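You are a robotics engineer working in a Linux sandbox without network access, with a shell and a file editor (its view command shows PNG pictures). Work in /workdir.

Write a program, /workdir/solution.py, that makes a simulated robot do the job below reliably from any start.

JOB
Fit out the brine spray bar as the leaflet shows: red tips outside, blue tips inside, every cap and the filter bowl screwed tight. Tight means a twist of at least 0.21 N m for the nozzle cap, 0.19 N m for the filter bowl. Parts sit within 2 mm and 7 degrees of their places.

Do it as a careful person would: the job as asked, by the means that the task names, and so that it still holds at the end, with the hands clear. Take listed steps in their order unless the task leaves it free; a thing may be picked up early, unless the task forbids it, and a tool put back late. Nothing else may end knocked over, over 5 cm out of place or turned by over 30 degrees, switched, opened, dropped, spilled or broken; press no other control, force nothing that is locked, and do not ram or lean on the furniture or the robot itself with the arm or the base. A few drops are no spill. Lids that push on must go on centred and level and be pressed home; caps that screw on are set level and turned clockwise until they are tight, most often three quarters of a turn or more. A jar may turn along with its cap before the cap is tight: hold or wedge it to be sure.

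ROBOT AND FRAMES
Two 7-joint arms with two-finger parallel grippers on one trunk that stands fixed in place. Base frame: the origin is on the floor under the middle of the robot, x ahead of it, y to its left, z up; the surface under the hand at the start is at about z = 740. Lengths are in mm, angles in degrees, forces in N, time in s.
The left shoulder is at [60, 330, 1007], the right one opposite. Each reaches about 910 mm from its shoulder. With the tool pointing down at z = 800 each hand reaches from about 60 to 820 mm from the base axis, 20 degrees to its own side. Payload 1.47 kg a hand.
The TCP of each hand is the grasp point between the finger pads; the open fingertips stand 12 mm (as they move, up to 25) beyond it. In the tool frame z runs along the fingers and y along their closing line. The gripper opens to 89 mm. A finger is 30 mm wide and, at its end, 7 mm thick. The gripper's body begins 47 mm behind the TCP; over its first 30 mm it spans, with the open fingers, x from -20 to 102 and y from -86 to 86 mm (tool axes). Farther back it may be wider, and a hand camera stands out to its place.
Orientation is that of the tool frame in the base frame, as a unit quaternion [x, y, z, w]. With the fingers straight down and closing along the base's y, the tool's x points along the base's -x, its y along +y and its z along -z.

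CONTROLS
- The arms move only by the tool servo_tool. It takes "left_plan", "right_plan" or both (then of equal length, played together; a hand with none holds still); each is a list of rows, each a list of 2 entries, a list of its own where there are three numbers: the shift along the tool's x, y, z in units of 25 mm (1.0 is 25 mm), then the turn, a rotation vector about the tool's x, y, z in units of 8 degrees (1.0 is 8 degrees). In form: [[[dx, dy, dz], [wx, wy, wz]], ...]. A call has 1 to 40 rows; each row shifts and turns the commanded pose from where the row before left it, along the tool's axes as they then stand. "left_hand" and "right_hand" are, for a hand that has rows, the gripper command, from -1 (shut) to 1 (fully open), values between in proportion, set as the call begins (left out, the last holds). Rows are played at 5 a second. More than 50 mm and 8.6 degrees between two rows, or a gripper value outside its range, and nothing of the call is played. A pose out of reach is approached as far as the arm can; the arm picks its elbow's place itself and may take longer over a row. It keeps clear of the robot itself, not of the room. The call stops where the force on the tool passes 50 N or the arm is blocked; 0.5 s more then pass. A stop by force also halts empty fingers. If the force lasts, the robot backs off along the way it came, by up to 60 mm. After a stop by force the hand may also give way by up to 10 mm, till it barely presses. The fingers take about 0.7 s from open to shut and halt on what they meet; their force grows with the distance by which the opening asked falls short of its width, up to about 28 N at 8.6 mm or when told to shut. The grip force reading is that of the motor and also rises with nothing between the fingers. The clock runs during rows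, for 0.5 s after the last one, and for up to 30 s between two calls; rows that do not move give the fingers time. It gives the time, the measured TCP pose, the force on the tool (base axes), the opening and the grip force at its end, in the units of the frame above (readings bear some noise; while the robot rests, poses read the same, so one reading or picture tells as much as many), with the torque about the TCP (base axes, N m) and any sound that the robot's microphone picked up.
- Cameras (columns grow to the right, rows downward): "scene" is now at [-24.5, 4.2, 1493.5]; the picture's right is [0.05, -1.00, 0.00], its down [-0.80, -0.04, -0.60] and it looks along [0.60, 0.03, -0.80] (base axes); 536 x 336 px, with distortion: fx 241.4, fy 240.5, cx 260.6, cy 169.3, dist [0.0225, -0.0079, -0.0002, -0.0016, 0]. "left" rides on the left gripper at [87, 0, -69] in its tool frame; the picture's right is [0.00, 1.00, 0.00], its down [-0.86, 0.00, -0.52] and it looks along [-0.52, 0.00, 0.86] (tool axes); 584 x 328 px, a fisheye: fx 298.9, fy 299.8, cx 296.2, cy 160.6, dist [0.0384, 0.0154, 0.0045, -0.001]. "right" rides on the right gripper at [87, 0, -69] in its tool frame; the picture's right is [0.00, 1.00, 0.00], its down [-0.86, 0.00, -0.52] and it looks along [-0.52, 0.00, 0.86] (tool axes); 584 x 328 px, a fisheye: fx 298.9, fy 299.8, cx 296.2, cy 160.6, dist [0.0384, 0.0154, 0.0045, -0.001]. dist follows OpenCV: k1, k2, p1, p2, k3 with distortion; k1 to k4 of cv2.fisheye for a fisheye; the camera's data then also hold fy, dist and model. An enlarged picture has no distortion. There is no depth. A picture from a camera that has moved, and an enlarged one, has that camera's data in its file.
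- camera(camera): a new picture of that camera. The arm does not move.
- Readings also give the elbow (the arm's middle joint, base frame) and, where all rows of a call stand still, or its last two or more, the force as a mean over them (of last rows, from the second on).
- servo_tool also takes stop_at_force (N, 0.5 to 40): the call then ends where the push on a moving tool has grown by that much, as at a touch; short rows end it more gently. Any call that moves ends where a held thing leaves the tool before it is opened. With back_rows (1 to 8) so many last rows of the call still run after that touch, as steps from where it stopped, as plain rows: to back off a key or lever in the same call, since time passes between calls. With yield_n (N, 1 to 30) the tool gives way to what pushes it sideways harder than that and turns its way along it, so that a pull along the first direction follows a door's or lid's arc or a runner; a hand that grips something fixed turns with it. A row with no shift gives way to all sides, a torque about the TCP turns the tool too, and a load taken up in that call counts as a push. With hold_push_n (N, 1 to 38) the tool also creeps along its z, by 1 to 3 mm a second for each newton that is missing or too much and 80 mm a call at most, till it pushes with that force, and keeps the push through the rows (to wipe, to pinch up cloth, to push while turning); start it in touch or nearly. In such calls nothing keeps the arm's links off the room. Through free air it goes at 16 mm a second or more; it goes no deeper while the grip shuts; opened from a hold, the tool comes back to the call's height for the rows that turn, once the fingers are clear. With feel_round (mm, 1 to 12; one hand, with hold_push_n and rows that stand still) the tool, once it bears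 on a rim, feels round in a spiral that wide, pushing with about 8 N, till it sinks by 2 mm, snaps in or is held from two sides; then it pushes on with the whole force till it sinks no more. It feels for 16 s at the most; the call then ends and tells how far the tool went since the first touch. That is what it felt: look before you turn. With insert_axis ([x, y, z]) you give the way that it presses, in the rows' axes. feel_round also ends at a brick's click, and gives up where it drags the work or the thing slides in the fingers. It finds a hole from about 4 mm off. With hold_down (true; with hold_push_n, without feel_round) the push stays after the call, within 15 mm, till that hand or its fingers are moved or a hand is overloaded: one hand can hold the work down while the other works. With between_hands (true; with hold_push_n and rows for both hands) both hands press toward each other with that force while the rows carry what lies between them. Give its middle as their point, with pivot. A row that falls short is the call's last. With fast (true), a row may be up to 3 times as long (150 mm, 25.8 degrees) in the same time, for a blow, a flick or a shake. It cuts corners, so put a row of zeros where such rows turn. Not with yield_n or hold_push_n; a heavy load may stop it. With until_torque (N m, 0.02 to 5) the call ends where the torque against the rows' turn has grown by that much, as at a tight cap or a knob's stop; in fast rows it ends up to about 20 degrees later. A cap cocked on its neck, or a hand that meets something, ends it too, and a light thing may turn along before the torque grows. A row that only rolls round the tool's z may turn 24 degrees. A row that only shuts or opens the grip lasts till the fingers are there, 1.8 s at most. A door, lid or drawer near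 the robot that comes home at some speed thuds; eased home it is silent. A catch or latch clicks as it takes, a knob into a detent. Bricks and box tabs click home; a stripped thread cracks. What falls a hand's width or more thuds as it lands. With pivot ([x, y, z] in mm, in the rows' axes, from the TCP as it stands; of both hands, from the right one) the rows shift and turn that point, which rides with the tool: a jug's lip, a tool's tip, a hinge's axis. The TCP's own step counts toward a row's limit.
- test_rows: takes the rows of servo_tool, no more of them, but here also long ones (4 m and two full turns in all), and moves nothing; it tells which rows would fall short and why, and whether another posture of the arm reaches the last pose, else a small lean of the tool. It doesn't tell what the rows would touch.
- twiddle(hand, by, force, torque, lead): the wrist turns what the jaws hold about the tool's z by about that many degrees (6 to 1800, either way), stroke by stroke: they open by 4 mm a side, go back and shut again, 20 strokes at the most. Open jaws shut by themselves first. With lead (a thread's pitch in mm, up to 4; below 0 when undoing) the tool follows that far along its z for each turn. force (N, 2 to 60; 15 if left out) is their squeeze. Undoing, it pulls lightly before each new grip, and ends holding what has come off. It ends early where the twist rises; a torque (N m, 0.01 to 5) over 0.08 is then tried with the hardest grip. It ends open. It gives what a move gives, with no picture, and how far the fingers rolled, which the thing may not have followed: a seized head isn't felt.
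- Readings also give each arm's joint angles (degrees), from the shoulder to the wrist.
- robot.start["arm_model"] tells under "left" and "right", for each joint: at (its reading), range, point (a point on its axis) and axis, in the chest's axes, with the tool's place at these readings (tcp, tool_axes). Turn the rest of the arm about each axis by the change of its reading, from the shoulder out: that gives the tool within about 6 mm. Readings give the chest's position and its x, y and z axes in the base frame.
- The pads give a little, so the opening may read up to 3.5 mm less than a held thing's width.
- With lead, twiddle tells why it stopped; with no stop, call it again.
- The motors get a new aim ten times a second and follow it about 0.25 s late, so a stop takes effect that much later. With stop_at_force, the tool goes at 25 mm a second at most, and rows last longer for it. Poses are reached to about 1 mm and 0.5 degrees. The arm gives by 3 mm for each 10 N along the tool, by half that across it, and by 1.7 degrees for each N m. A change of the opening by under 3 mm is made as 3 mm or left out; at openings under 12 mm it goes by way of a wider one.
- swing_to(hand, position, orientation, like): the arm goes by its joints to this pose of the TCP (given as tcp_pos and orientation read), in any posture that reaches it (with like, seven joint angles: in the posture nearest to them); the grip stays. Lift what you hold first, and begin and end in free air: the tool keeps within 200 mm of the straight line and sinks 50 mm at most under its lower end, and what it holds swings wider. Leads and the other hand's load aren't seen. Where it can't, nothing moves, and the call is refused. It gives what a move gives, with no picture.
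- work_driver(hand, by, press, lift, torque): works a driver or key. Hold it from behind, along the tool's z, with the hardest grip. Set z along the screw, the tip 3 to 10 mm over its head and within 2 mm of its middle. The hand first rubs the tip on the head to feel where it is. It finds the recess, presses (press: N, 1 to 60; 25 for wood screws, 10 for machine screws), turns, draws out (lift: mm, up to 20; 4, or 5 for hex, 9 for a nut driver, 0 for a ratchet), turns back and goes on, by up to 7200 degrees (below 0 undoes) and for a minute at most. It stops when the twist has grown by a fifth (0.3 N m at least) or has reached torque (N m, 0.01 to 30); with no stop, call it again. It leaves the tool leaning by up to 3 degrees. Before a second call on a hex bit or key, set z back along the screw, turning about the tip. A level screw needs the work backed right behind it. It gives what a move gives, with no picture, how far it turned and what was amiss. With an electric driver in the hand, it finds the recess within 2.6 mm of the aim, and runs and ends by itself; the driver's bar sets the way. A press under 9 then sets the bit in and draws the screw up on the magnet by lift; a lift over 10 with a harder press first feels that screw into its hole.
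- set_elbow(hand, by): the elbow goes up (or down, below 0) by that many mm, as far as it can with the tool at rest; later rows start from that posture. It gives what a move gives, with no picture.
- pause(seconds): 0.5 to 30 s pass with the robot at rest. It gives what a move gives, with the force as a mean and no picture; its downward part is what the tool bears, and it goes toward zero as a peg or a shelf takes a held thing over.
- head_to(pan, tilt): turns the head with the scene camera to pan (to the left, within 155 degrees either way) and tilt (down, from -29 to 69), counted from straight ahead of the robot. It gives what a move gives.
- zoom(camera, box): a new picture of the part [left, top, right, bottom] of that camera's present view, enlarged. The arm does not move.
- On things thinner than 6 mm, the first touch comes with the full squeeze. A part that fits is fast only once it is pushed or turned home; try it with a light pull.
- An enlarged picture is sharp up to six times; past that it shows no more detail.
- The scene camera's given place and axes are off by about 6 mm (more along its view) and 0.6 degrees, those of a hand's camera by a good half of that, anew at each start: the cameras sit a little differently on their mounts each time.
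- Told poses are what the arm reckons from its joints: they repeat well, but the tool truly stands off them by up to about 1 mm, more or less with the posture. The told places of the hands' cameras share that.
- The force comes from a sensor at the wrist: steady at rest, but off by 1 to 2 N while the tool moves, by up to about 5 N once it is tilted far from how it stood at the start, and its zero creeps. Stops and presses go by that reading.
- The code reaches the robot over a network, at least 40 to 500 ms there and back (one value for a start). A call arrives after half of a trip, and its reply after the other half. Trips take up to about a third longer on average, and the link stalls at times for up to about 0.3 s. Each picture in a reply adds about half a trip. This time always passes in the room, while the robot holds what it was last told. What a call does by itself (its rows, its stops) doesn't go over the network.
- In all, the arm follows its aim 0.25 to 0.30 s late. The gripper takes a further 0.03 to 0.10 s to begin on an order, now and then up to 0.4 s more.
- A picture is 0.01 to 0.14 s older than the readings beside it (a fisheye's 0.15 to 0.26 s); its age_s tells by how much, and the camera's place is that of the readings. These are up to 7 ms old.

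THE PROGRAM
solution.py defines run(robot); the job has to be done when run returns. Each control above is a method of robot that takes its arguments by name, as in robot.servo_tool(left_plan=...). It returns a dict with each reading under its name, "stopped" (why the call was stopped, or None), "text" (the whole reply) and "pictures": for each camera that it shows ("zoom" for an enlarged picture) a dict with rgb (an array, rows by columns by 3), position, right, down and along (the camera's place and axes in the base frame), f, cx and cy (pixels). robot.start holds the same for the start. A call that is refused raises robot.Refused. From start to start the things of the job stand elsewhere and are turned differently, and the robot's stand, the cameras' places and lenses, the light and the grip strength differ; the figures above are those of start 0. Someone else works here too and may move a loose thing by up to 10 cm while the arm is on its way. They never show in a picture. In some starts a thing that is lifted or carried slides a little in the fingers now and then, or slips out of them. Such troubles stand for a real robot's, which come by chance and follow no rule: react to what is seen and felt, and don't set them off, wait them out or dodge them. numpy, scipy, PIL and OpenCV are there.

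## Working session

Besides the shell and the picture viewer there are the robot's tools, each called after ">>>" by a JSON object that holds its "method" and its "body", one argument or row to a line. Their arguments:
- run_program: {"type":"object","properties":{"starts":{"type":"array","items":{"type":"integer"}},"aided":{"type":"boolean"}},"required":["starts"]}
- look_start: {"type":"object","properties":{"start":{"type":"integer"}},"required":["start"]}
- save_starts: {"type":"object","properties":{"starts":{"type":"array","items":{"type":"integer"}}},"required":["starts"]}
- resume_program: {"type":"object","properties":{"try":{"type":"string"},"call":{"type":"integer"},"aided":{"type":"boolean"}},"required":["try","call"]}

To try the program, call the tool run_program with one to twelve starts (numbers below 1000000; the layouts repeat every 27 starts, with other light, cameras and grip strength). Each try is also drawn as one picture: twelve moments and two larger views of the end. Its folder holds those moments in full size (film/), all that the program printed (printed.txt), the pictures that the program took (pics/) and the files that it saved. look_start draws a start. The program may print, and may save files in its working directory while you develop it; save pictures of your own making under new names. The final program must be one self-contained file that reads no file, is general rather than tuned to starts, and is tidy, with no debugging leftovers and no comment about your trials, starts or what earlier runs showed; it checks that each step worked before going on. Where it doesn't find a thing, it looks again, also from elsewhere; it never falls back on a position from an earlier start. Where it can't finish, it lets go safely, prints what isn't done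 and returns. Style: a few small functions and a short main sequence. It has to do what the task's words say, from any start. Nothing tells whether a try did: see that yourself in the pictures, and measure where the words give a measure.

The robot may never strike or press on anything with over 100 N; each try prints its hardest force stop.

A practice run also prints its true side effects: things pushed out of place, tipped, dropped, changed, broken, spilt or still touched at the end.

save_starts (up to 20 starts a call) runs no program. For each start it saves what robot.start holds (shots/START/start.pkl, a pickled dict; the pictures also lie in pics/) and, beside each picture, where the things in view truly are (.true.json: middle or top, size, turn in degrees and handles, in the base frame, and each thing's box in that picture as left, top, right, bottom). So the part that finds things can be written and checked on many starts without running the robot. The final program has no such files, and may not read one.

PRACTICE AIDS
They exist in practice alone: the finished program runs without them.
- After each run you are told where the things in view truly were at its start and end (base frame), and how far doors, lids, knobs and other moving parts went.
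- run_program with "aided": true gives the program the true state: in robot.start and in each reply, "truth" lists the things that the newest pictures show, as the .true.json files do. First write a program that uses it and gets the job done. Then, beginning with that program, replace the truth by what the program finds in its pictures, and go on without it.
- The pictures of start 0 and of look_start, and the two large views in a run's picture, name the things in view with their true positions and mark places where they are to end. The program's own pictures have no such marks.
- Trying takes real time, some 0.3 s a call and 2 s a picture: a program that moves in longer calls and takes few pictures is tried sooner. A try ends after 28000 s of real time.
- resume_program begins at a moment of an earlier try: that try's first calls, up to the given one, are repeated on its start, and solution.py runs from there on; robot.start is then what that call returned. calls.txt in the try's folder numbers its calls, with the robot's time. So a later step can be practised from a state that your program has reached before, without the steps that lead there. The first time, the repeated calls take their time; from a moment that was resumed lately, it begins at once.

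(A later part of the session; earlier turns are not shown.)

```bash
cd /workdir && cat dev/s3_hand.py dev/s4_plan.py
```

```text
# ---------------------------------------------------------------- the hands
# A pose is x, y, z, yaw, roll and lean. Without roll and lean the fingers point down; lean raises the camera.

HIGH = TABLE + 310   # the height at which a hand is over everything on the table
OPEN = 89.0


def tool_axes(pose):
    return Rotation.from_euler('ZXY', pose[3:] + [0, 0, 180], degrees=True).as_matrix()


def shifted(pose, shift):
    return np.append(pose[:3] + shift, pose[3:])


def fingertip(width):
    """How far the fingertips stand beyond the TCP."""
    return np.sqrt(55 ** 2 - (width / 2 - 9) ** 2) - 29.9


def hand_boxes(width):
    """The fingers, the gripper's body, the camera and the wrist, in the tool's axes."""
    tip, inner = fingertip(width), width / 2
    finger = (15, 7, 22, 0), (15, 14, 38, 20), (19, 22, 55, 36), (19, 38, 75, 50)
    return ([(-x, x, side * inner, side * (inner + y), tip - top, tip - bottom)
             for x, y, top, bottom in finger for side in (-1, 1)]
            + [(-21, 21, -45, 45, -75, -47), (-40, 40, -52, 52, -160, -72), (-57, 104, -25, 25, -115, -73),
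               (70, 104, -20, 20, -90, -47), (-45, 45, -45, 45, -290, -160)])


@lru_cache(maxsize=None)
def hand_points(width):
    """Points on the hand's surface, dense at the fingers."""
    clouds = []
    for number, box in enumerate(hand_boxes(width)):
        gap = 5 if number < 4 else 12 if number < 8 else 22
        lines = [np.linspace(a, b, int(abs(b - a) / gap) + 2) for a, b in zip(box[::2], box[1::2])]
        grid = np.stack(np.meshgrid(*lines), -1).reshape(-1, 3)
        clouds.append(grid[((grid == box[::2]) | (grid == box[1::2])).any(1)])
    return np.vstack(clouds)


def rows_along(poses):
    frames = [tool_axes(pose) for pose in poses]
    return [[((b - a)[:3] @ frame / 25).tolist(),
             (Rotation.from_matrix(frame.T @ after).as_rotvec(degrees=True) / 8).tolist()]
            for a, b, frame, after in zip(poses, poses[1:], frames, frames[1:])]


class Hand:
    def __init__(self, robot, side):
        start = robot.start
        self.robot, self.side, self.sign = robot, side, 1 if side == 'left' else -1
        self.shoulder = start['chest position'] + start['arm_model'][side]['point'][0] @ np.array(start['chest axes'])
        self.mount, self.held, self.seats, self.parked = np.zeros(6), None, {}, False
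        self.read(start)
        camera, axes = start['pictures'][side], tool_axes(self.pose)
        self.eye = (camera['position'] - self.pose[:3]) @ axes
        self.eye_axes = np.array([camera[name] for name in ('right', 'down', 'along')]) @ axes
        self.f, self.centre = camera['f'], np.array([camera['cx'], camera['cy']])
        self.size = np.array(camera['rgb'].shape[1::-1])

    def read(self, reply, aim=None):
        """Takes in the readings. The commanded pose is kept, since the arm stops a little short of it."""
        position = np.array(reply[self.side + '_tcp_pos'])
        angles = Rotation.from_quat(reply[self.side + '_orientation']).as_euler('ZXY', degrees=True) - [0, 0, 180]
        by_wrist = bearing(position - self.shoulder) + 180 + self.sign * reply[self.side + '_joint angles'][6]
        near = np.array([by_wrist, 0, 0])
        self.pose = np.append(position, near + wrapped(angles - near))
        play = np.repeat([0.8, 0.25], 3) * (not reply.get('stopped'))
        self.aim = self.pose if aim is None else np.clip(aim, self.pose - play, self.pose + play)
        self.width, self.twist = reply[self.side + '_width'], reply[self.side + '_torque'][2]

    def azimuth(self, point):
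        return bearing(point[:3] - self.shoulder)

    def yaws(self, point, along):
        """The yaws that the wrist can take over a point, in steps from a direction."""
        return along + np.round(self.azimuth(point) - along, -1) + np.arange(20, 341, 10)

    def strain(self, pose):
        """Zero within easy reach, growing toward the arm's limits and infinite beyond them."""
        x, y, z = (pose[:3] - self.shoulder) @ tool_axes(pose) - [0, 0, 247]
        stretch, roll = np.hypot(np.hypot(x, y) - 76, z), abs(np.degrees(np.arctan2(y, x)))
        if not 130 < stretch < 646 or roll > 161:
            return np.inf
        return max(stretch - 605, 230 - stretch, 0) / 15 + max(roll - 130, 0) / 30

    def route(self, poses, step=45.0, turn=7.5):
        """Poses in even steps through the given ones, on arcs round the shoulder."""
        way = [poses[0]]
        for a, b in zip(poses, poses[1:]):
            angles = self.azimuth(a), self.azimuth(b)
            radii = apart(a[:3], self.shoulder), apart(b[:3], self.shoulder)
            length = np.linalg.norm([np.radians(angles[1] - angles[0]) * max(radii), radii[1] - radii[0], (b - a)[2]])
            count = int(max(length / step, np.linalg.norm((b - a)[3:]) / turn)) + 1
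            steps = np.linspace([*angles[:1], *radii[:1], *a[2:]], [*angles[1:], *radii[1:], *b[2:]], count + 1)
            way += [np.append((self.shoulder + heading(s[0]) * s[1])[:2], s[2:]) for s in steps[1:]]
        return way

    def can_follow(self, poses):
        rows = rows_along(self.route([self.aim, *poses], 200, 40))[:40]
        try:
            return 'hand would fall short' not in self.robot.test_rows(**{self.side + '_plan': rows})['text']
        except self.robot.Refused:
            return False

    def move(self, *poses, step=45.0, turn=7.5, rest=2, **options):
        """Goes through poses. Tells whether it was stopped."""
        way = self.route([self.aim, *poses], step, turn)
        rows = rows_along(way + [way[-1]] * rest)
        for first in range(0, len(rows), 40):
            reply = self.robot.servo_tool(**{self.side + '_plan': rows[first:first + 40]}, **options)
            if reply['stopped']:
                break
        self.read(reply, way[-1])
        self.parked = False
        if self.held and self.width < 2 * min(piece[0] for piece in self.held.kind.pieces) - 4:
            name, self.held = self.held.kind.name, None
            raise Trouble(f'the {name} slipped out of the fingers')
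        return bool(reply['stopped'])

    def go(self, *poses):
        """Goes through free air."""
        if self.move(*poses) or np.linalg.norm((self.pose - poses[-1])[:3]) > 5:
            raise Trouble(f'the {self.side} hand did not get to where it was sent')

    def feel(self, pose, step=5.0, force=4):
        """Goes gently toward a pose. Tells whether it touched something."""
        return self.move(pose, step=step, rest=0, stop_at_force=force)

    def settle(self, pose):
        """Comes down on a pose exactly. The joints move in notches, so the readings on the way are averaged."""
        for count in range(1, 5):
            if self.feel(shifted(pose, (4 - count) * UP)):
                return True
            self.aim = self.aim + (self.pose - self.aim) / count

    def grip(self, width):
        self.move(**{self.side + '_hand': 2 * min(width / OPEN, 1) - 1})

    def carried(self, pose):
        """The held part as it stands with the hand at a pose."""
        return self.held.moved(tool_axes(pose), pose[:3])

    def hold(self, part):
        axes = tool_axes(self.pose)
        self.held = part.moved(axes.T, -self.pose[:3] @ axes)

    def look(self, point=None, radius=None):
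        """An enlarged picture of a radius round a point, or else a wide one."""
        axes, middle, half = tool_axes(self.pose), self.centre, 210
        if point is not None:
            x, y, z = self.eye_axes @ ((point - self.pose[:3]) @ axes - self.eye)
            middle = middle + self.f * np.arctan2(np.hypot(x, y), z) * unit(np.array([x, y]) + 1e-9)
            half = np.clip(self.f * np.arctan(radius / np.linalg.norm([x, y, z])), 50, 160)
            middle = np.clip(middle, half, self.size - half)
        box = np.clip([middle - half, middle + half], 0, self.size).astype(int).ravel().tolist()
        picture = self.robot.zoom(camera=self.side, box=box)['pictures']['zoom']
        place = self.pose[:3] + self.eye_axes @ self.eye @ [picture[name] for name in ('right', 'down', 'along')]
        return View(dict(picture, position=place), self.mount, corners(hand_boxes(self.width)[:9]) @ axes.T + self.pose[:3])


# ---------------------------------------------------------------- what is where

def columns_of(things):
    return np.array([column for thing in things for column in thing.columns()]).reshape(-1, 7)


def gaps(columns, points):
    """The distance of each point from each column."""
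    x, y, yaw, length, width, radius, top = columns.T
    dx, dy, (cos, sin, _) = points[:, :1] - x, points[:, 1:2] - y, heading(yaw).T
    level = np.hypot(np.maximum(abs(dx * cos + dy * sin) - length, 0), np.maximum(abs(dy * cos - dx * sin) - width, 0))
    return np.hypot(np.maximum(level - radius, 0), np.maximum(points[:, 2:] - top, 0))


def clearance(columns, points, enough=12.0):
    """The least distance of points from columns, as far as it is below enough."""
    nearby = columns[gaps(columns, raised(points.mean(0), TABLE)[None])[0] < apart(points, points.mean(0)).max() + enough]
    points = points[points[:, 2] < nearby[:, 6].max(initial=0) + enough]
    return gaps(nearby, points).min(initial=enough)


class Bench:
    """The hands, and what is known of the things on the table."""

    def __init__(self, robot):
        self.robot, self.ahead = robot, robot.start['head pan, tilt'][0]
        self.hands = [Hand(robot, 'left'), Hand(robot, 'right')]
        self.bar = self.block = self.leaflet = None
        self.loose, self.fitted, self.views, self.surveys, self.stale = [], [], [], 0, False

    def fixtures(self):
        return [thing for thing in (self.bar, self.block, self.leaflet) if thing]

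    def columns(self, without=None):
        return columns_of(thing for thing in self.fixtures() + self.fitted + self.loose if thing is not without)

    def solids(self):
        held = [hand.carried(hand.pose) for hand in self.hands if hand.held]
        return ([box for thing in self.fixtures() for box in thing.world(corners(thing.boxes))]
                + [part.hull() for part in self.fitted + held])

    def seat(self, hand, place):
        """The point on the table under a place on the bar, as this hand reckons it."""
        nearest = min(hand.seats, key=lambda x: abs(x - place), default=None)
        if nearest is None:
            return self.bar.world([place, 0, 0])
        return hand.seats[nearest] + heading(self.bar.yaw) * (place - nearest)

    def notice(self, view):
        """Brings the list of loose parts up to date with a view."""
        solids = self.solids()
        blind, table = view.cover([*solids, *view.hidden]), view.evidence('table')
        self.loose = [part for part in self.loose if not (
            shown(view, part, blind) > 0.6 and table[(paint(view, part) > 0) & ~blind].mean() > 0.3)]
        for part in detect(view, solids):
            same = [old for old in self.loose if gaps(columns_of([old]), raised(part.middle, TABLE)[None]).min() < 4]
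            near = any(apart(part.middle, hand.shoulder) < 850 for hand in self.hands)
            if near and shown(view, part, blind) > (0.8 if same else 0.3):
                self.loose = [old for old in self.loose if old not in same] + [part]

    def way(self, hand, start, end):
        """Up, across and down: the lowest way between two poses that is clear of things."""
        points, columns = hand_points(round(hand.width)), self.columns()
        points = np.vstack([points, hand.held.hull()]) if hand.held else points
        front = -160 * heading(self.leaflet.yaw + 90) if self.leaflet else np.zeros(3)
        for height, detour in [*product((115, 150), (False, True)), (285, False)] if self.leaflet else [(285, False)]:
            ends = [shifted(pose, UP * max(TABLE + height - pose[2] - (points @ tool_axes(pose)[2]).min(), 0))
                    for pose in (start, end)]
            poses = [ends[0], *[shifted(pose, front) for pose in ends if detour], ends[1]]
            if all(clearance(columns, points @ tool_axes(pose).T + pose[:3]) > 10
                   for pose in hand.route(poses, 20, 10)[1:-1]):
                break
        return poses

    def make_way(self, hand):
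        for other in self.hands:
            if other is not hand and not other.parked:
                self.park(other)

    def travel(self, hand, pose):
        """Takes a hand to high over a pose, with the other one out of its way."""
        self.make_way(hand)
        first, *others = self.way(hand, hand.aim, pose)
        if first[2] > hand.aim[2] + 1:
            hand.go(first)
        hand.go(*others)

    def park(self, hand):
        azimuth = self.ahead + 55 * hand.sign
        place = raised(hand.shoulder + 330 * heading(azimuth), HIGH)
        yaw = azimuth + np.clip(hand.aim[3] - hand.azimuth(hand.aim), 60, 300)
        first, *others = self.way(hand, hand.aim, np.append(place, [yaw, 0, 0]))
        hand.move(first)
        hand.go(*others)
        hand.parked = True

    def free_spots(self):
        """Points on the table with room all round, the roomiest first."""
        spots = self.bar.world([(x, y, 0) for x in range(-200, 521, 20) for y in range(-240, 101, 20)])
        around = spots[:, None] + 55 * heading(np.arange(0, 360, 45))
        table = np.max([sample(view.evidence('table'), view.project(around)) for view in self.views], 0)
        columns = self.columns()
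        room = (gaps(columns, spots) - 0.3 * (columns[:, 6] - TABLE).clip(0, 100)).min(1) * (table.min(1) > 0)
        return [(spots[i], room[i]) for i in np.argsort(-room) if room[i] > 22]


def shown(view, part, blind):
    """The share of a part that a view can show."""
    return sample((~blind).astype(np.float32), view.project(part.hull())[None]).mean()


# ---------------------------------------------------------------- choosing a grasp

@dataclass
class Grasp:
    hand: Hand
    part: Part
    pose: np.ndarray
    widths: tuple   # open and shut
    held: Part      # the part in the tool's axes


@dataclass(eq=False)
class Goal:
    """Where a hand takes a part: to a place on the bar, or else to a spot on the table, at a tilt."""
    spot: np.ndarray
    place: int = None
    tilt: float = 0.0


def cheapest_first(options, judge):
    """Options are pairs of a cost and a choice; judge gives a further cost and a result. Yields by the sum."""
    heap = []
    for number, (cost, choice) in enumerate(sorted(options, key=lambda option: option[0]) + [(np.inf, None)]):
        while heap and heap[0][0] <= cost:
            total, _, result = heapq.heappop(heap)
            yield total, result
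        if cost < np.inf:
            further, result = judge(choice)
            if further < np.inf:
                heapq.heappush(heap, (cost + further, number, result))


def crowding(columns, pose, widths):
    """Zero for a hand with room, growing as it nears things, and infinite where it would touch them or the table."""
    points = np.vstack([hand_points(width) for width in widths]) @ tool_axes(pose).T + pose[:3]
    if points[:, 2].min() < TABLE + 0.9:
        return np.inf
    room = clearance(columns, points)
    return 14 / room - 14 / 12 if room > 0.4 else np.inf


def grasp_at(hand, part, yaw, slant, hold, offset, gap):
    """The grasp with a height of the part at an offset from the pads' middle, and a gap on either side."""
    widths = round(part.kind.width(hold[0], 17 + int(abs(offset))) + 2 * gap), round(part.kind.width(hold[0]))
    pose = np.array([0, 0, 0, yaw, *slant], float)
    axes = tool_axes(pose)
    pose[:3] = part.at(hold[0]) - axes @ [offset, 0, fingertip(widths[1]) - hold[1]]
    return Grasp(hand, part, pose, widths, part.moved(axes.T, -pose[:3] @ axes))


def grasp_options(hand, part, along):
    """Ways to take a part, as a cost, a yaw, and the other arguments of grasp_at. A slant is a roll and a lean."""
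    kind, yaws = part.kind, hand.yaws(part.middle, along)
    if part.tilt < 30:
        holds, slants = kind.holds, product([0], (0, 12, -12, 22, -22, 30, -30))
    elif part.tilt > 150:
        holds, slants = [(min(h, kind.length - h), depth) for h, depth in kind.holds], product([0], (0, 56, 62, -28, -34))
    else:
        holds, slants = kind.side_holds, product((0, 18, -18, 30, -30), (0, 20, -20, 52, 56, 60, 64, -30, -35, -40))
        yaws = yaws[0] + (bearing(part.axis) - yaws[0]) % 180 + np.array([0, 180])
    for yaw, slant, hold, offset, gap in product(yaws, slants, holds, (0, 6, -6, 9, -9, 12, -12, 13.5, -13.5), (6, 2.5)):
        cost = abs(slant[0]) / 4 + abs(slant[1]) / 12 * (part.tilt < 30) + abs(offset / 7) ** 3 + 2 * holds.index(hold)
        yield cost + 1.5 * (gap < 6) + abs(yaw - hand.aim[3]) / 300 + 0.5 * hand.parked, yaw, (slant, hold, offset, gap)


def goal_options(bench, hand, kind, place):
    """Where a hand may take a part, each with its cost: its place, or a spot from which it is easier to fit."""
    def strain(hand, point):
        return hand.strain(np.array([*point[:2], TABLE + 110, hand.azimuth(point) + 180, 0, 0]))

    seat = bench.seat(hand, place or 0)
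    fitter = min(bench.hands, key=lambda hand: strain(hand, seat))
    if place is not None and hand.seats:
        yield 0, Goal(seat, place)
    spots = sorted(((strain(hand, spot) + strain(fitter, spot) + 150 / room + apart(spot, seat) / 400, tuple(spot))
                    for spot, room in bench.free_spots()))
    for rank, (_, spot) in enumerate(spots[:9:4]):
        for cost, tilt in {(8, 0), (8 + kind.rights / 10, kind.rights), (20, 90 - kind.lying[1])}:
            yield cost + rank, Goal(np.array(spot), None, tilt)


def setting(hand, held, widths, goal, columns):
    """The cost of the best pose that has a held part at a goal, and that pose."""
    x, y, z = held.axis
    lean = wrapped(np.degrees(np.arctan2(-x, z)) - 180)
    angles = np.degrees(np.arcsin(y)) * (goal.tilt < 45), lean - np.copysign(goal.tilt, lean)
    if abs(angles[1]) > (66 if goal.place is None else 38) or goal.tilt > abs(lean) + 30:
        return np.inf, None
    part = held.moved(tool_axes(np.array([0, 0, 0, 0, *angles])), 0)
    base = raised(part.middle, part.hull()[:, 2].min()) if goal.place is None else part.at(-part.kind.seat)
    poses = [np.array([*goal.spot - spun(yaw * UP) @ base, yaw, *angles]) for yaw in hand.yaws(goal.spot, 0)[::2]]
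    options = [(hand.strain(shifted(pose, 35 * UP)) + abs(pose[3] - hand.aim[3]) / 300, pose) for pose in poses]
    return next(cheapest_first(options, lambda pose: (crowding(columns, pose, widths), pose)), (np.inf, None))


def choose_grasp(bench, part, place):
    """The best grasp and goal for getting a part to its place, or onto a free spot; None if there is none."""
    columns, settings = bench.columns(without=part), {}

    def judge(choice):
        hand, yaw, style, goal = choice
        key = style, goal, part.tilt > 30 and heading(yaw) @ part.axis > 0
        if settings.get(key, (0,))[0] == np.inf:
            return np.inf, None
        grasp = grasp_at(hand, part, yaw, *style)
        cost = hand.strain(shifted(grasp.pose, 110 * UP))
        if cost < np.inf:
            if key not in settings:
                settings[key] = setting(hand, grasp.held, grasp.widths, goal, columns)
            cost += settings[key][0]
        if cost < np.inf:
            sight = np.linspace(part.middle + UP * 5, grasp.pose[:3] + tool_axes(grasp.pose) @ hand.eye, 20)[2:]
            cost += crowding(columns, grasp.pose, grasp.widths) + 3 * (clearance(columns, sight) < 2)
        return cost, (grasp, goal, settings.get(key, (0, None))[1])

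    options = [(cost + further, (hand, yaw, style, goal)) for hand in bench.hands if hand.mount.any()
               for (cost, yaw, style), (further, goal)
               in product(grasp_options(hand, part, bench.bar.yaw), goal_options(bench, hand, part.kind, place))]
    for _, (_, (grasp, goal, end)) in zip(range(25), cheapest_first(options, judge)):
        hand = grasp.hand
        bench.make_way(hand)
        if hand.can_follow([*bench.way(hand, hand.aim, grasp.pose), grasp.pose, *bench.way(hand, grasp.pose, end), end]):
            return grasp, goal
```

```bash
cd /workdir && cat dev/s5_job.py dev/tail.py dev/lib.py dev/lg dev/ed.py
```

```text
# ---------------------------------------------------------------- finding things

def survey(bench, middle, yaw, number):
    """Wide views from four stations along a line; each number gives other viewpoints."""
    views = []
    for along in (-340, -115, 115, 340):
        point = middle + heading(yaw) * along * (1, 0.8, 1.2)[number % 3]
        hand = min(bench.hands, key=lambda hand: apart(hand.shoulder, point))
        azimuth = hand.azimuth(point)
        station = raised(hand.shoulder + heading(azimuth) * np.clip(apart(hand.shoulder, point), 300, 630), HIGH)
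        bench.travel(hand, np.append(station, [azimuth + 180 + hand.sign * (90, 0, 140, -90)[number % 4], 0, 0]))
        hand.grip(0)
        views.append(hand.look())
    return views


def find_bar(bench):
    views = []
    for number, (distance, aside) in enumerate(((560, 0), (560, 25), (560, -25), (400, 0), (700, 0))):
        middle = raised(distance * heading(bench.ahead + aside), TABLE)
        views += survey(bench, middle, bench.ahead + aside - 90, number + 2)
        bench.bar = place_fixture(views, BAR, BAR_MARKS, middle, 600, np.arange(0, 360, 3))
        if bench.bar:
            return
    raise Trouble('the spray bar was not found')


def take_stock(bench, look=True):
    """Finds the leaflet, the block and the loose parts."""
    middle = bench.bar.world([150, 0, 0])
    if look:
        bench.views = bench.views[-4:] + survey(bench, middle, bench.bar.yaw, bench.surveys)
        bench.surveys, bench.stale = bench.surveys + 1, False
    views, across = bench.views[-4:], bearing(middle) - 90 + np.arange(-60, 61, 3)
    bench.leaflet = place_fixture(views, LEAFLET, LEAFLET_MARKS, middle, 450, across) or bench.leaflet
    bench.block = place_fixture(views, BLOCK, BLOCK_MARKS, middle, 450, np.arange(0, 180, 3)) or bench.block
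    for view in views:
        bench.notice(view)


def sight_landmarks(bench, hand, marks):
    """Views landmarks from all sides and two heights."""
    sightings, count = [], max(3, 7 // len(marks))
    hand.grip(45)
    for number, mark in enumerate(marks):
        top, yaws = mark.at(mark.kind.length), hand.azimuth(mark.middle) + np.linspace(55, 305, count)
        for yaw in sorted(yaws, key=lambda yaw: abs(yaw - hand.aim[3])):
            aside, height = ((0, 36), (40, 80), (0, 36), (0, 36), (-40, 80))[len(sightings) % 5]
            pose = np.append(top + UP * height + heading(yaw + 90) * aside, [yaw, 0, 0])
            if hand.strain(pose) + crowding(bench.columns(), pose, (45,)) < 8:
                bench.travel(hand, pose)
                hand.feel(pose)
                view = hand.look(top, 32)
                found = find_landmark(view, mark)
                if found.score > 0.6:
                    sightings.append((view, number, found, mark.middle[2]))
    return sightings


def calibrate(bench, hand):
    """Finds how a hand's camera sits, and where the nozzles in its reach are. Failing those, it looks at a part."""
    def in_reach(point):
        return apart(point, hand.shoulder) < 710

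    places = [x for x in NOZZLES if in_reach(bench.bar.world([x, 0, 0]))]
    parts = sorted((p for p in bench.loose if p.tilt < 1 and p.kind.rights and in_reach(p.middle)),
                   key=lambda part: apart(part.middle, hand.shoulder))
    marks = [Part(BORE, bench.bar.world([x, 0, RIM]), UP) for x in places] or parts[:1]
    if marks:
        found = adjust(hand.mount, sight_landmarks(bench, hand, marks), len(marks))
        hand.seats = {x: raised(point, TABLE) for x, point in zip(places, found)}


def get_ready(bench):
    find_bar(bench)
    for _ in range(3):
        take_stock(bench)
        if bench.leaflet and bench.block:
            break
    for hand in bench.hands[::-1]:
        calibrate(bench, hand)
    places, points = zip(*[seat for hand in bench.hands for seat in hand.seats.items()])
    direction, origin = np.polyfit(places, points, 1)
    bench.bar, bench.loose = Fixture(BAR, origin, bearing(direction)), []
    take_stock(bench, look=False)


def look_at(bench, hand, pose, part):
    """Looks at a part again from over a pose."""
    bench.travel(hand, np.append(pose[:4], [0, np.clip(pose[5], -15, 25)]))
    bench.notice(hand.look(part.middle, 115))
    near = [other for other in bench.loose if other.kind is part.kind and apart(other.middle, part.middle) < 20]
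    if not near:
        raise Trouble(f'the {part.kind.name} is no longer where it was')
    return min(near, key=lambda other: apart(other.middle, part.middle))


# ---------------------------------------------------------------- handling parts

def take(bench, grasp):
    """Picks up a part, checking just before the fingers shut that it is between them."""
    hand, kind = grasp.hand, grasp.part.kind
    hand.grip(grasp.widths[0])
    bench.travel(hand, grasp.pose)
    along_fingers = spun(grasp.pose[4] * heading(grasp.pose[3])) @ UP
    if any(hand.feel(shifted(grasp.pose, height * along_fingers)) for height in (40, 4)):
        raise Trouble(f'the fingers met something on the way to the {kind.name}')
    view = hand.look(grasp.part.middle, 15 + kind.length * 0.6)
    part = refine(view, grasp.part, (2, 2, 0.1), (0.2, 0.2, 5), spans=(4, 2, 1, 0.5))
    if likeness(view, part, view.evidence(kind.colour)) < 0.15:
        raise Trouble(f'the {kind.name} is not between the fingers')
    by_size = refine(view, part, (1, 1, 1), (0.1, 0.1, 0.1), spans=(0.8, 0.5))
    if by_size.score > 0.85 and part.tilt < 1:
        hand.mount[:3] += (part.middle - by_size.middle) @ view.frame()[1]
    hand.settle(shifted(grasp.pose, part.middle - grasp.part.middle))
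    hand.grip(0)
    if not grasp.widths[1] - 3.5 < hand.width < 2 * kind.radius + 2:
        hand.grip(grasp.widths[0])
        raise Trouble(f'the fingers did not shut on the {kind.name}')
    hand.hold(part)
    hand.held.middle[1], hand.held.axis = 0, unit(hand.held.axis * [1, 0, 1])
    bench.loose.remove(grasp.part)
    columns, hull = bench.columns(), hand.carried(hand.pose).hull()
    escapes = [distance * direction for distance in (0, 3, 6, 10) for direction in heading(np.arange(0, 360, 30))]
    escape = max(escapes, key=lambda shift: min(clearance(columns, hull + shift), 2))
    clear = shifted(hand.aim, escape + 2 * UP)
    hand.feel(clear, 2)
    hand.move(shifted(clear, 30 * UP), step=10)


def examine_load(hand):
    """Measures how the part sits in the fingers."""
    axes, part = tool_axes(hand.pose), hand.carried(hand.pose)
    view = hand.look(part.middle, 15 + part.kind.length * 0.6)
    found = refine(view, part, (1, 1, 0.05), (1, 0.1, 0.1), axes)
    if found.score < 0.8 or np.linalg.norm(found.middle - part.middle) > 1:
        found = refine(view, part, (2, 0.5, 4), (2, 20, 2), axes, spans=(8, 4, 2, 1, 0.5, 0.5))
    hand.hold(found)


def hover(bench, hand, widths, goal):
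    """Carries the held part to over a goal. Gives the pose that has it there."""
    for last in (False, True):
        cost, pose = setting(hand, hand.held, widths, goal, bench.columns())
        if cost == np.inf:
            raise Trouble(f'there is no room to set the {hand.held.kind.name} down')
        bench.travel(hand, pose)
        if last:
            return pose
        examine_load(hand)


def let_go(hand, width):
    hand.held = None
    hand.grip(width)
    hand.move(shifted(hand.aim, 25 * UP), step=10)


def set_down(bench, hand, widths, goal):
    """Puts the held part on the table."""
    pose = hover(bench, hand, widths, goal)
    bench.notice(hand.look(goal.spot, 115))
    if gaps(bench.columns(), goal.spot[None]).min() < 22 or hand.feel(shifted(pose, 5 * UP)):
        raise Trouble(f'something is in the way of the {hand.held.kind.name}')
    hand.feel(shifted(pose, -4 * UP), 1.5)
    part = hand.carried(hand.pose)
    let_go(hand, widths[0])
    bench.loose.append(part)
    look_at(bench, hand, pose, part)


def insert(bench, hand, widths, goal):
    """Puts the held part into its place on the bar, feeling round for it if it catches."""
    kind = hand.held.kind
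    for _ in range(3):
        pose = hover(bench, hand, widths, goal)
        over = shifted(pose, UP * (kind.mouth + 3 - kind.seat))
        if hand.feel(shifted(over, 4 * UP)) or hand.settle(over):
            continue
        if hand.feel(shifted(pose, -2 * UP), 1.5, 6):
            hand.move(hold_push_n=8, feel_round=3, insert_axis=list(-tool_axes(hand.pose)[2]))
        if hand.pose[2] - pose[2] < (kind.mouth - kind.seat) / 2:
            return let_go(hand, widths[0])
    raise Trouble(f'the {kind.name} does not go into its place')


def inspect(bench, hand, kind, place, height):
    """Checks that a part sits in its place, with its foot at a height. One that is askew counts as loose again."""
    expected = standing(kind, bench.seat(hand, place) + UP * height)
    view, lowest = hand.look(expected.middle, 20 + kind.length * 0.6), TABLE + kind.mouth - 1
    found = refine(view, expected, (0.4, 0.4, 3), (4, 4, 4), lowest=lowest)
    if found.score > 0.5 and found.tilt < 5.5 and abs(found.middle[2] - expected.middle[2]) < 1.5:
        return
    found = refine(view, expected, (2, 2, 4), (12, 12, 12), spans=(8, 4, 2, 1, 0.5, 0.5), lowest=lowest)
    if found.score > 0.5:
        bench.loose.append(found)
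    raise Trouble(f'the {kind.name} does not sit in its place')


def screw(bench, kind, place):
    """Turns a cap or the bowl clockwise, stroke by stroke, until it is tight. Gives the hand that did it."""
    def grasp(hand, wrist, height=kind.seat):
        part = standing(kind, bench.seat(hand, place) + UP * max(height, kind.home))
        return grasp_at(hand, part, hand.azimuth(part.middle) + wrist, (0, 0), kind.holds[0], 0, 5)

    def stroke(start, end, height, turn, limit):
        """Turns the wrist with the fingers shut, until the twist reaches a limit at most. Gives the twist."""
        hand.go(grasp(hand, start, height + (start - end) / 200).pose)
        zero = hand.twist
        hand.grip(0)
        stopped = hand.move(grasp(hand, end, height).pose, turn=turn, rest=0, until_torque=limit)
        twist = limit if stopped else hand.twist - zero
        hand.grip(first.widths[0])
        return twist

    hand = min(bench.hands, key=lambda hand: hand.strain(grasp(hand, 180).pose) + 2 * hand.parked + 9 * (not hand.seats))
    first = grasp(hand, 310)
    hand.grip(first.widths[0])
    bench.travel(hand, first.pose)
    if hand.feel(first.pose):
        raise Trouble(f'the fingers met something on the way to the {kind.name}')
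    for height in kind.seat - 1.3 * np.arange(1, 11):
        if stroke(310, 50, height, 7.5, 0.2) >= 0.2 and all(stroke(200, 160, height, 3, 0.4) > 0.22 for _ in range(2)):
            let_go(hand, first.widths[0])
            return hand
    raise Trouble(f'the {kind.name} does not get tight')


def empty_hands(bench):
    for hand in bench.hands:
        if hand.held:
            widths = round(hand.width) + 12, round(hand.width)
            options = [(cost + setting(hand, hand.held, widths, goal, bench.columns())[0], goal)
                       for cost, goal in goal_options(bench, hand, hand.held.kind, None)]
            set_down(bench, hand, widths, min(options, key=lambda option: option[0])[1])


# ---------------------------------------------------------------- the job

# The bowl is stood up on the table (no place) before the screen is fitted, which would be in the way of that.
STEPS = ([(STRAINER, x) for x in NOZZLES] + [(RED_TIP, x) for x in NOZZLES[::3]] + [(BLUE_TIP, x) for x in NOZZLES[1:3]]
         + [(CAP, x) for x in NOZZLES] + [(BOWL, None), (SCREEN, HEAD), (BOWL, HEAD)])


def choose_move(bench, parts, place):
    """The grasp and goal for the first of some parts that can be taken, or else for a neighbour that is in the way."""
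    neighbours = [other for other in bench.loose if any(0 < apart(other.middle, part.middle) < 70 for part in parts)]
    for part, target in [(part, place) for part in parts] + [(other, None) for other in neighbours]:
        move = choose_grasp(bench, part, target)
        if move:
            return move
    raise Trouble(f'no way was found to take the {parts[0].kind.name}')


def advance(bench, kind, place):
    """Takes a part of a kind one move nearer to its place. Tells whether it is there."""
    parts = sorted((part for part in bench.loose if part.kind is kind),
                   key=lambda part: (not part.aloft, part.score < 0.6, part.middle @ heading(bench.bar.yaw)))
    if not parts:
        raise Trouble(f'no {kind.name} was found')
    if place is None and parts[0].tilt < 1:
        return True
    grasp, goal = choose_move(bench, parts, place)
    if not grasp.part.aloft:
        grasp.hand.grip(grasp.widths[0] + 20)
        part = look_at(bench, grasp.hand, grasp.pose, grasp.part)
        grasp, goal = choose_move(bench, [part], place if part.kind is kind else None)
    take(bench, grasp)
    if goal.place is None:
        return set_down(bench, grasp.hand, grasp.widths, goal)
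    insert(bench, grasp.hand, grasp.widths, goal)
    inspect(bench, grasp.hand, kind, place, kind.home if kind is STRAINER else kind.seat)
    return True


def fit(bench, kind, place):
    for _ in range(14):
        try:
            empty_hands(bench)
            if bench.stale:
                take_stock(bench)
            if advance(bench, kind, place):
                break
        except Trouble as trouble:
            print(f'Trying again: {trouble}.')
            bench.stale = True
    else:
        raise Trouble(f'the {kind.name} could not be fitted')
    if place is not None:
        if kind in (CAP, BOWL):
            inspect(bench, screw(bench, kind, place), kind, place, kind.home)
        bench.fitted.append(standing(kind, bench.bar.world([place, 0, kind.home])))


def run(robot):
    bench = Bench(robot)
    get_ready(bench)
    for kind, place in STEPS:
        fit(bench, kind, place)
    for hand in bench.hands:
        bench.park(hand)

# ======== development tracing
import functools, pickle, time, traceback, sys
np.set_printoptions(suppress=True, linewidth=250, precision=1)
_out = None; _depth = [0]; _state = dict(calls=0, time=0, pic=None)
def _fmt(x):
    if isinstance(x, Part): return f'<{x.kind.name} {x.middle.round(2).tolist()} t{x.tilt:.1f} b{bearing(x.axis):.0f} s{x.score:.2f}>'
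    if isinstance(x, Kind): return x.name
    if isinstance(x, Hand): return x.side
    if isinstance(x, Grasp): return f'G[{x.hand.side} {x.pose} rel{x.pose[3]-x.hand.azimuth(x.pose):.0f} {x.widths} held{x.held.middle}]'
    if isinstance(x, Goal): return f'Goal[{x.spot[:2]} {x.place} {x.tilt}]'
    if isinstance(x, Fixture): return f'F[{x.origin[:2]} {x.yaw:.1f}]'
    if isinstance(x, View): return f'V{getattr(x, "n", "")}'
    if isinstance(x, Bench): return ''
    if isinstance(x, (list, tuple)): return '(' + ', '.join(_fmt(y) for y in x) + ')' if len(x) < 16 else f'[{len(x)}]'
    if isinstance(x, np.ndarray): return str(x) if x.size < 13 else 'arr'
    if isinstance(x, (float, np.floating)): return f'{x:.2f}'
    return str(x)
def note(*a):
    _out.write(f'{_state["calls"]:4d} {_state["time"]:6.0f} ' + '  ' * _depth[0] + ' '.join(str(x) for x in a) + '\n'); _out.flush()
def _trace(name, args=True, head=False, after=None, owner=None, only=None):
    f = getattr(owner, name) if owner else globals()[name]
    @functools.wraps(f)
    def g(*a, **k):
        if only and sys._getframe(1).f_code.co_name not in only: return f(*a, **k)
        s = name + ' ' + (' '.join(_fmt(x) for x in (a if args is True else [a[i] for i in args or ()])))
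        if head: note('>', s); _depth[0] += 1
        t = time.process_time()
        try: r = f(*a, **k)
        except Exception as e:
            _depth[0] -= head; note('!', name, repr(e)); raise
        _depth[0] -= head
        if not head or r is not None or after: note('<' + name if head else s, '->', _fmt(r), after(a) if after else '', f'({time.process_time()-t:.1f}s)' if time.process_time() - t > 1 and not head else '')
        return r
    setattr(owner, name, g) if owner else globals().__setitem__(name, g)
class _Robot:
    def __init__(s, r): s.r, s.start, s.Refused = r, r.start, r.Refused
    def __getattr__(s, n):
        def call(**k):
            _state['calls'] += 1
            r = getattr(s.r, n)(**k); _state['time'] = r.get('time_s', _state['time']); _state['last'] = r
            if n == 'test_rows' and 'fall short' in r['text']: note('test_rows:', r['text'][:200].replace('\n', ' '))
            snd = [l for l in r['text'].split('\n') if 'sound' in l.lower() or 'microphone' in l.lower()]
            if 'feel_round' in k: note('  ROUND', ' '.join(l for l in r['text'].split('\n') if not l.startswith(('left', 'right', 'time', 'chest', 'head')))[:300], r.get('left_tcp_pos' if 'left_plan' in k else 'right_tcp_pos'))
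            elif r.get('stopped') or snd: note('  stopped:', (r.get('stopped') or '')[8:75], snd or '')
            return r
        return call
_vi = View.__init__
def _view_init(s, *a, **k):
    _vi(s, *a, **k); s.n = _state['calls']; _views[s.n] = (s.mount.copy(), np.array(s.hidden))
View.__init__ = _view_init; _views = {}
def _hs(a):
    h = a[0]; r = _state['last']
    return f'at {h.pose} w{h.width} F{r.get(h.side+"_force")} Tz{h.twist} q{r.get(h.side+"_joint angles")[4:]}'
for n in 'fit get_ready take insert set_down screw calibrate take_stock find_bar look_at'.split():
    if n in globals(): _trace(n, head=True, after=(lambda a: f'{a[1].mount.round(2).tolist()} {a[1].seats}') if n == 'calibrate' else (lambda a: '\n      '.join([''] + [_fmt(p) for p in a[0].loose])) if n == 'take_stock' else None)
_trace('choose_grasp', (1, 2)); _trace('inspect', (1, 2, 3, 4)); _trace('place_fixture', ()); _trace('find_landmark', (0,)); _trace('detect', (0,))
_trace('refine', (0, 1), only=('take', 'examine_load', 'inspect')); _trace('likeness', (), only=('take',)); _trace('examine_load', (), after=lambda a: _fmt(a[0].held) + str(a[0].held.axis.round(3).tolist()))
_trace('feel', (1,), owner=Hand, after=_hs, only=('insert', 'set_down', 'screw')); _trace('grip', (1,), owner=Hand, after=lambda a: f'w{a[0].width} gf{_state["last"][a[0].side+"_grip_force"]}', only=('take',))
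_trace('settle', (1,), owner=Hand, after=_hs); _trace('move', (), owner=Hand, after=_hs, only=('stroke',))
_run, _bi = run, Bench.__init__
def _bench_init(s, r): _bi(s, r); _state['bench'] = s
Bench.__init__ = _bench_init
_print = print
def print(*a): note('PRINT', *a); _print(_state['calls'], str(a[0])[13:70])
def dump(name):
    b = _state['bench']; d = dict(b.__dict__, robot=None, hands=[dict(h.__dict__, robot=None) for h in b.hands], views=[v.n for v in b.views])
    def plain(x):
        if isinstance(x, Part): return ('Part', x.kind.name, x.middle, x.axis)
        if isinstance(x, Fixture): return ('Fixture', x.boxes, x.origin, x.yaw)
        if isinstance(x, list): return [plain(y) for y in x]
        if isinstance(x, dict): return {k: plain(v) for k, v in x.items()}
        return x
    _dumps[_state['calls']] = plain(d); pickle.dump((_dumps, _views), open('state.pkl', 'wb'))
_dumps = {}
_fit = fit
def fit(*a): dump(0); return _fit(*a)
def run(robot):
    global _out
    _out = open('log.txt', 'w')
    try: (globals().get('experiment') or _run)(_Robot(robot))
    except Exception: note(traceback.format_exc()); _print(traceback.format_exc()[-130:])
    dump(0)
import sys,pickle,glob,json,time
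sys.path.insert(0,'/workdir'); sys.path.insert(0,'/workdir/dev')
from montage import montage
for _f in sorted(glob.glob('/workdir/dev/s[0-9]_*.py')): exec(compile(open(_f).read(),_f,'exec'))
np.set_printoptions(suppress=True,linewidth=200,precision=2)
def bgr(v,g=.7): return (255*(v.rgb[:,:,::-1]/255)**g).astype(np.uint8).copy()
def draw_part(im,v,p,col=(255,0,255)):
    pts,n=outline(v,p)
    for u in v.project(pts): cv2.circle(im,tuple(np.rint(u*16).astype(int)),14,col,-1,cv2.LINE_AA,4)
def draw_fix(im,v,f,col=(0,0,255)):
    for c in f.world(corners(f.boxes)):
        u=(np.clip(v.project(c),-3000,3000)*16).astype(np.int32); cv2.polylines(im,[cv2.convexHull(u)],True,col,1,cv2.LINE_AA,4)
def load_pic(png):
    p=json.load(open(png[:-4]+'.json')); p['rgb']=cv2.imread(png)[:,:,::-1].copy(); return p
def zooms(run):
    log=pickle.load(open(run+'/log.pkl','rb'))
    return [dict(r['pictures']['zoom'],tag=r.get('tag'),rd=r.get('readings'),truth=r.get('truth')) for n,k,r in log if n=='zoom']
_x3=np.load('/workdir/dev/x3.npy')[6:].reshape(8,6)
_g=[(2.92,-.04,-.65),(4.07,.2,-1.63),(1.47,-.24,-.27),(1.49,-.05,-.79),(1.46,.35,-.97),(2.11,.91,-.74),(3.77,.1,-1.5),(2.88,.17,-.67)]
MOUNT={}
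for _i,_k in enumerate([(s,h) for s in(0,7,11,5) for h in('left','right')]):
    MOUNT[_k]=_x3[_i].copy(); MOUNT[_k][:3]+=np.array(_g[_i])@np.array([[0,-.856,-.517],[1,0,0],[0,-.517,.856]])
NAMES={'tip strainer':STRAINER,'red spray tip':RED_TIP,'blue spray tip':BLUE_TIP,'nozzle cap':CAP,'filter screen':SCREEN,'filter bowl':BOWL}
KN={k.name:k for k in KINDS}
def unplain(x):
    if isinstance(x,tuple) and x and isinstance(x[0],str) and x[0]=='Part': return Part(KN[x[1]],x[2],x[3])
    if isinstance(x,tuple) and x and isinstance(x[0],str) and x[0]=='Fixture': return Fixture(BAR if len(x[1])>15 else BLOCK if len(x[1])==1 else LEAFLET,*x[2:])
    if isinstance(x,list): return [unplain(y) for y in x]
    if isinstance(x,dict): return {k:unplain(v) for k,v in x.items()}
    return x
class Run:
    def __init__(s,name):
        s.dir=sorted(glob.glob(f'/workdir/runs/{name}'))[-1]; s.start=int(s.dir.split('start')[1]); d,s.vs=pickle.load(open(s.dir+'/state.pkl','rb')); s.dumps={k:unplain(v) for k,v in d.items()}; s.last=s.dumps[max(s.dumps)]
    def state(s,n): return s.dumps[max([k for k in s.dumps if k<=n] or [min(s.dumps)])]
    def view(s,n,final=True):
        p=load_pic(sorted(glob.glob(f'{s.dir}/pics/*_zoom.png'),key=lambda f:int(f.split('/')[-1].split('_')[0]))[sorted(s.vs).index(n)]); m,hid=s.vs[n]
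        if final and not m.any():
            calls=open(s.dir+'/log.txt').read(); side=0 if np.linalg.norm(np.array(p['position'][:2])-[60,330])<np.linalg.norm(np.array(p['position'][:2])-[60,-330]) else 1
            m=s.last['hands'][side]['mount']
        v=View(p,m,hid); v.n=n; return v
    def solids(s,n):
        b=s.state(n); return [box for t in (b['bar'],b['block'],b['leaflet']) if t for box in t.world(corners(t.boxes))]+[p.hull() for p in b['fitted']]
#!/bin/bash
# lg run from to [exclude regex]
awk -v a=$2 -v b=$3 '$1>=a && $1<=b && $1 ~ /^[0-9]+$/' runs/$1/log.txt | grep -Ev "${4:-zzzz}" | sed 's/  */ /g; s/\[ /[/g' | cut -c1-${W:-190}
def sub(f,a,b):
    f={'1':'dev/s1_shapes.py','2':'dev/s2_vision.py','3':'dev/s3_hand.py','4':'dev/s4_plan.py','5':'dev/s5_job.py','t':'dev/tail.py'}.get(f,f)
    s=open(f).read(); assert s.count(a)==1,(f,a,s.count(a)); open(f,'w').write(s.replace(a,b))
def between(f,a,b,new):
    f={'1':'dev/s1_shapes.py','2':'dev/s2_vision.py','3':'dev/s3_hand.py','4':'dev/s4_plan.py','5':'dev/s5_job.py','t':'dev/tail.py'}.get(f,f)
    s=open(f).read(); assert s.count(a)==1,(f,a,s.count(a)); i=s.index(a); j=s.index(b,i+len(a)) if b else len(s); open(f,'w').write(s[:i]+new+s[j:])
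```

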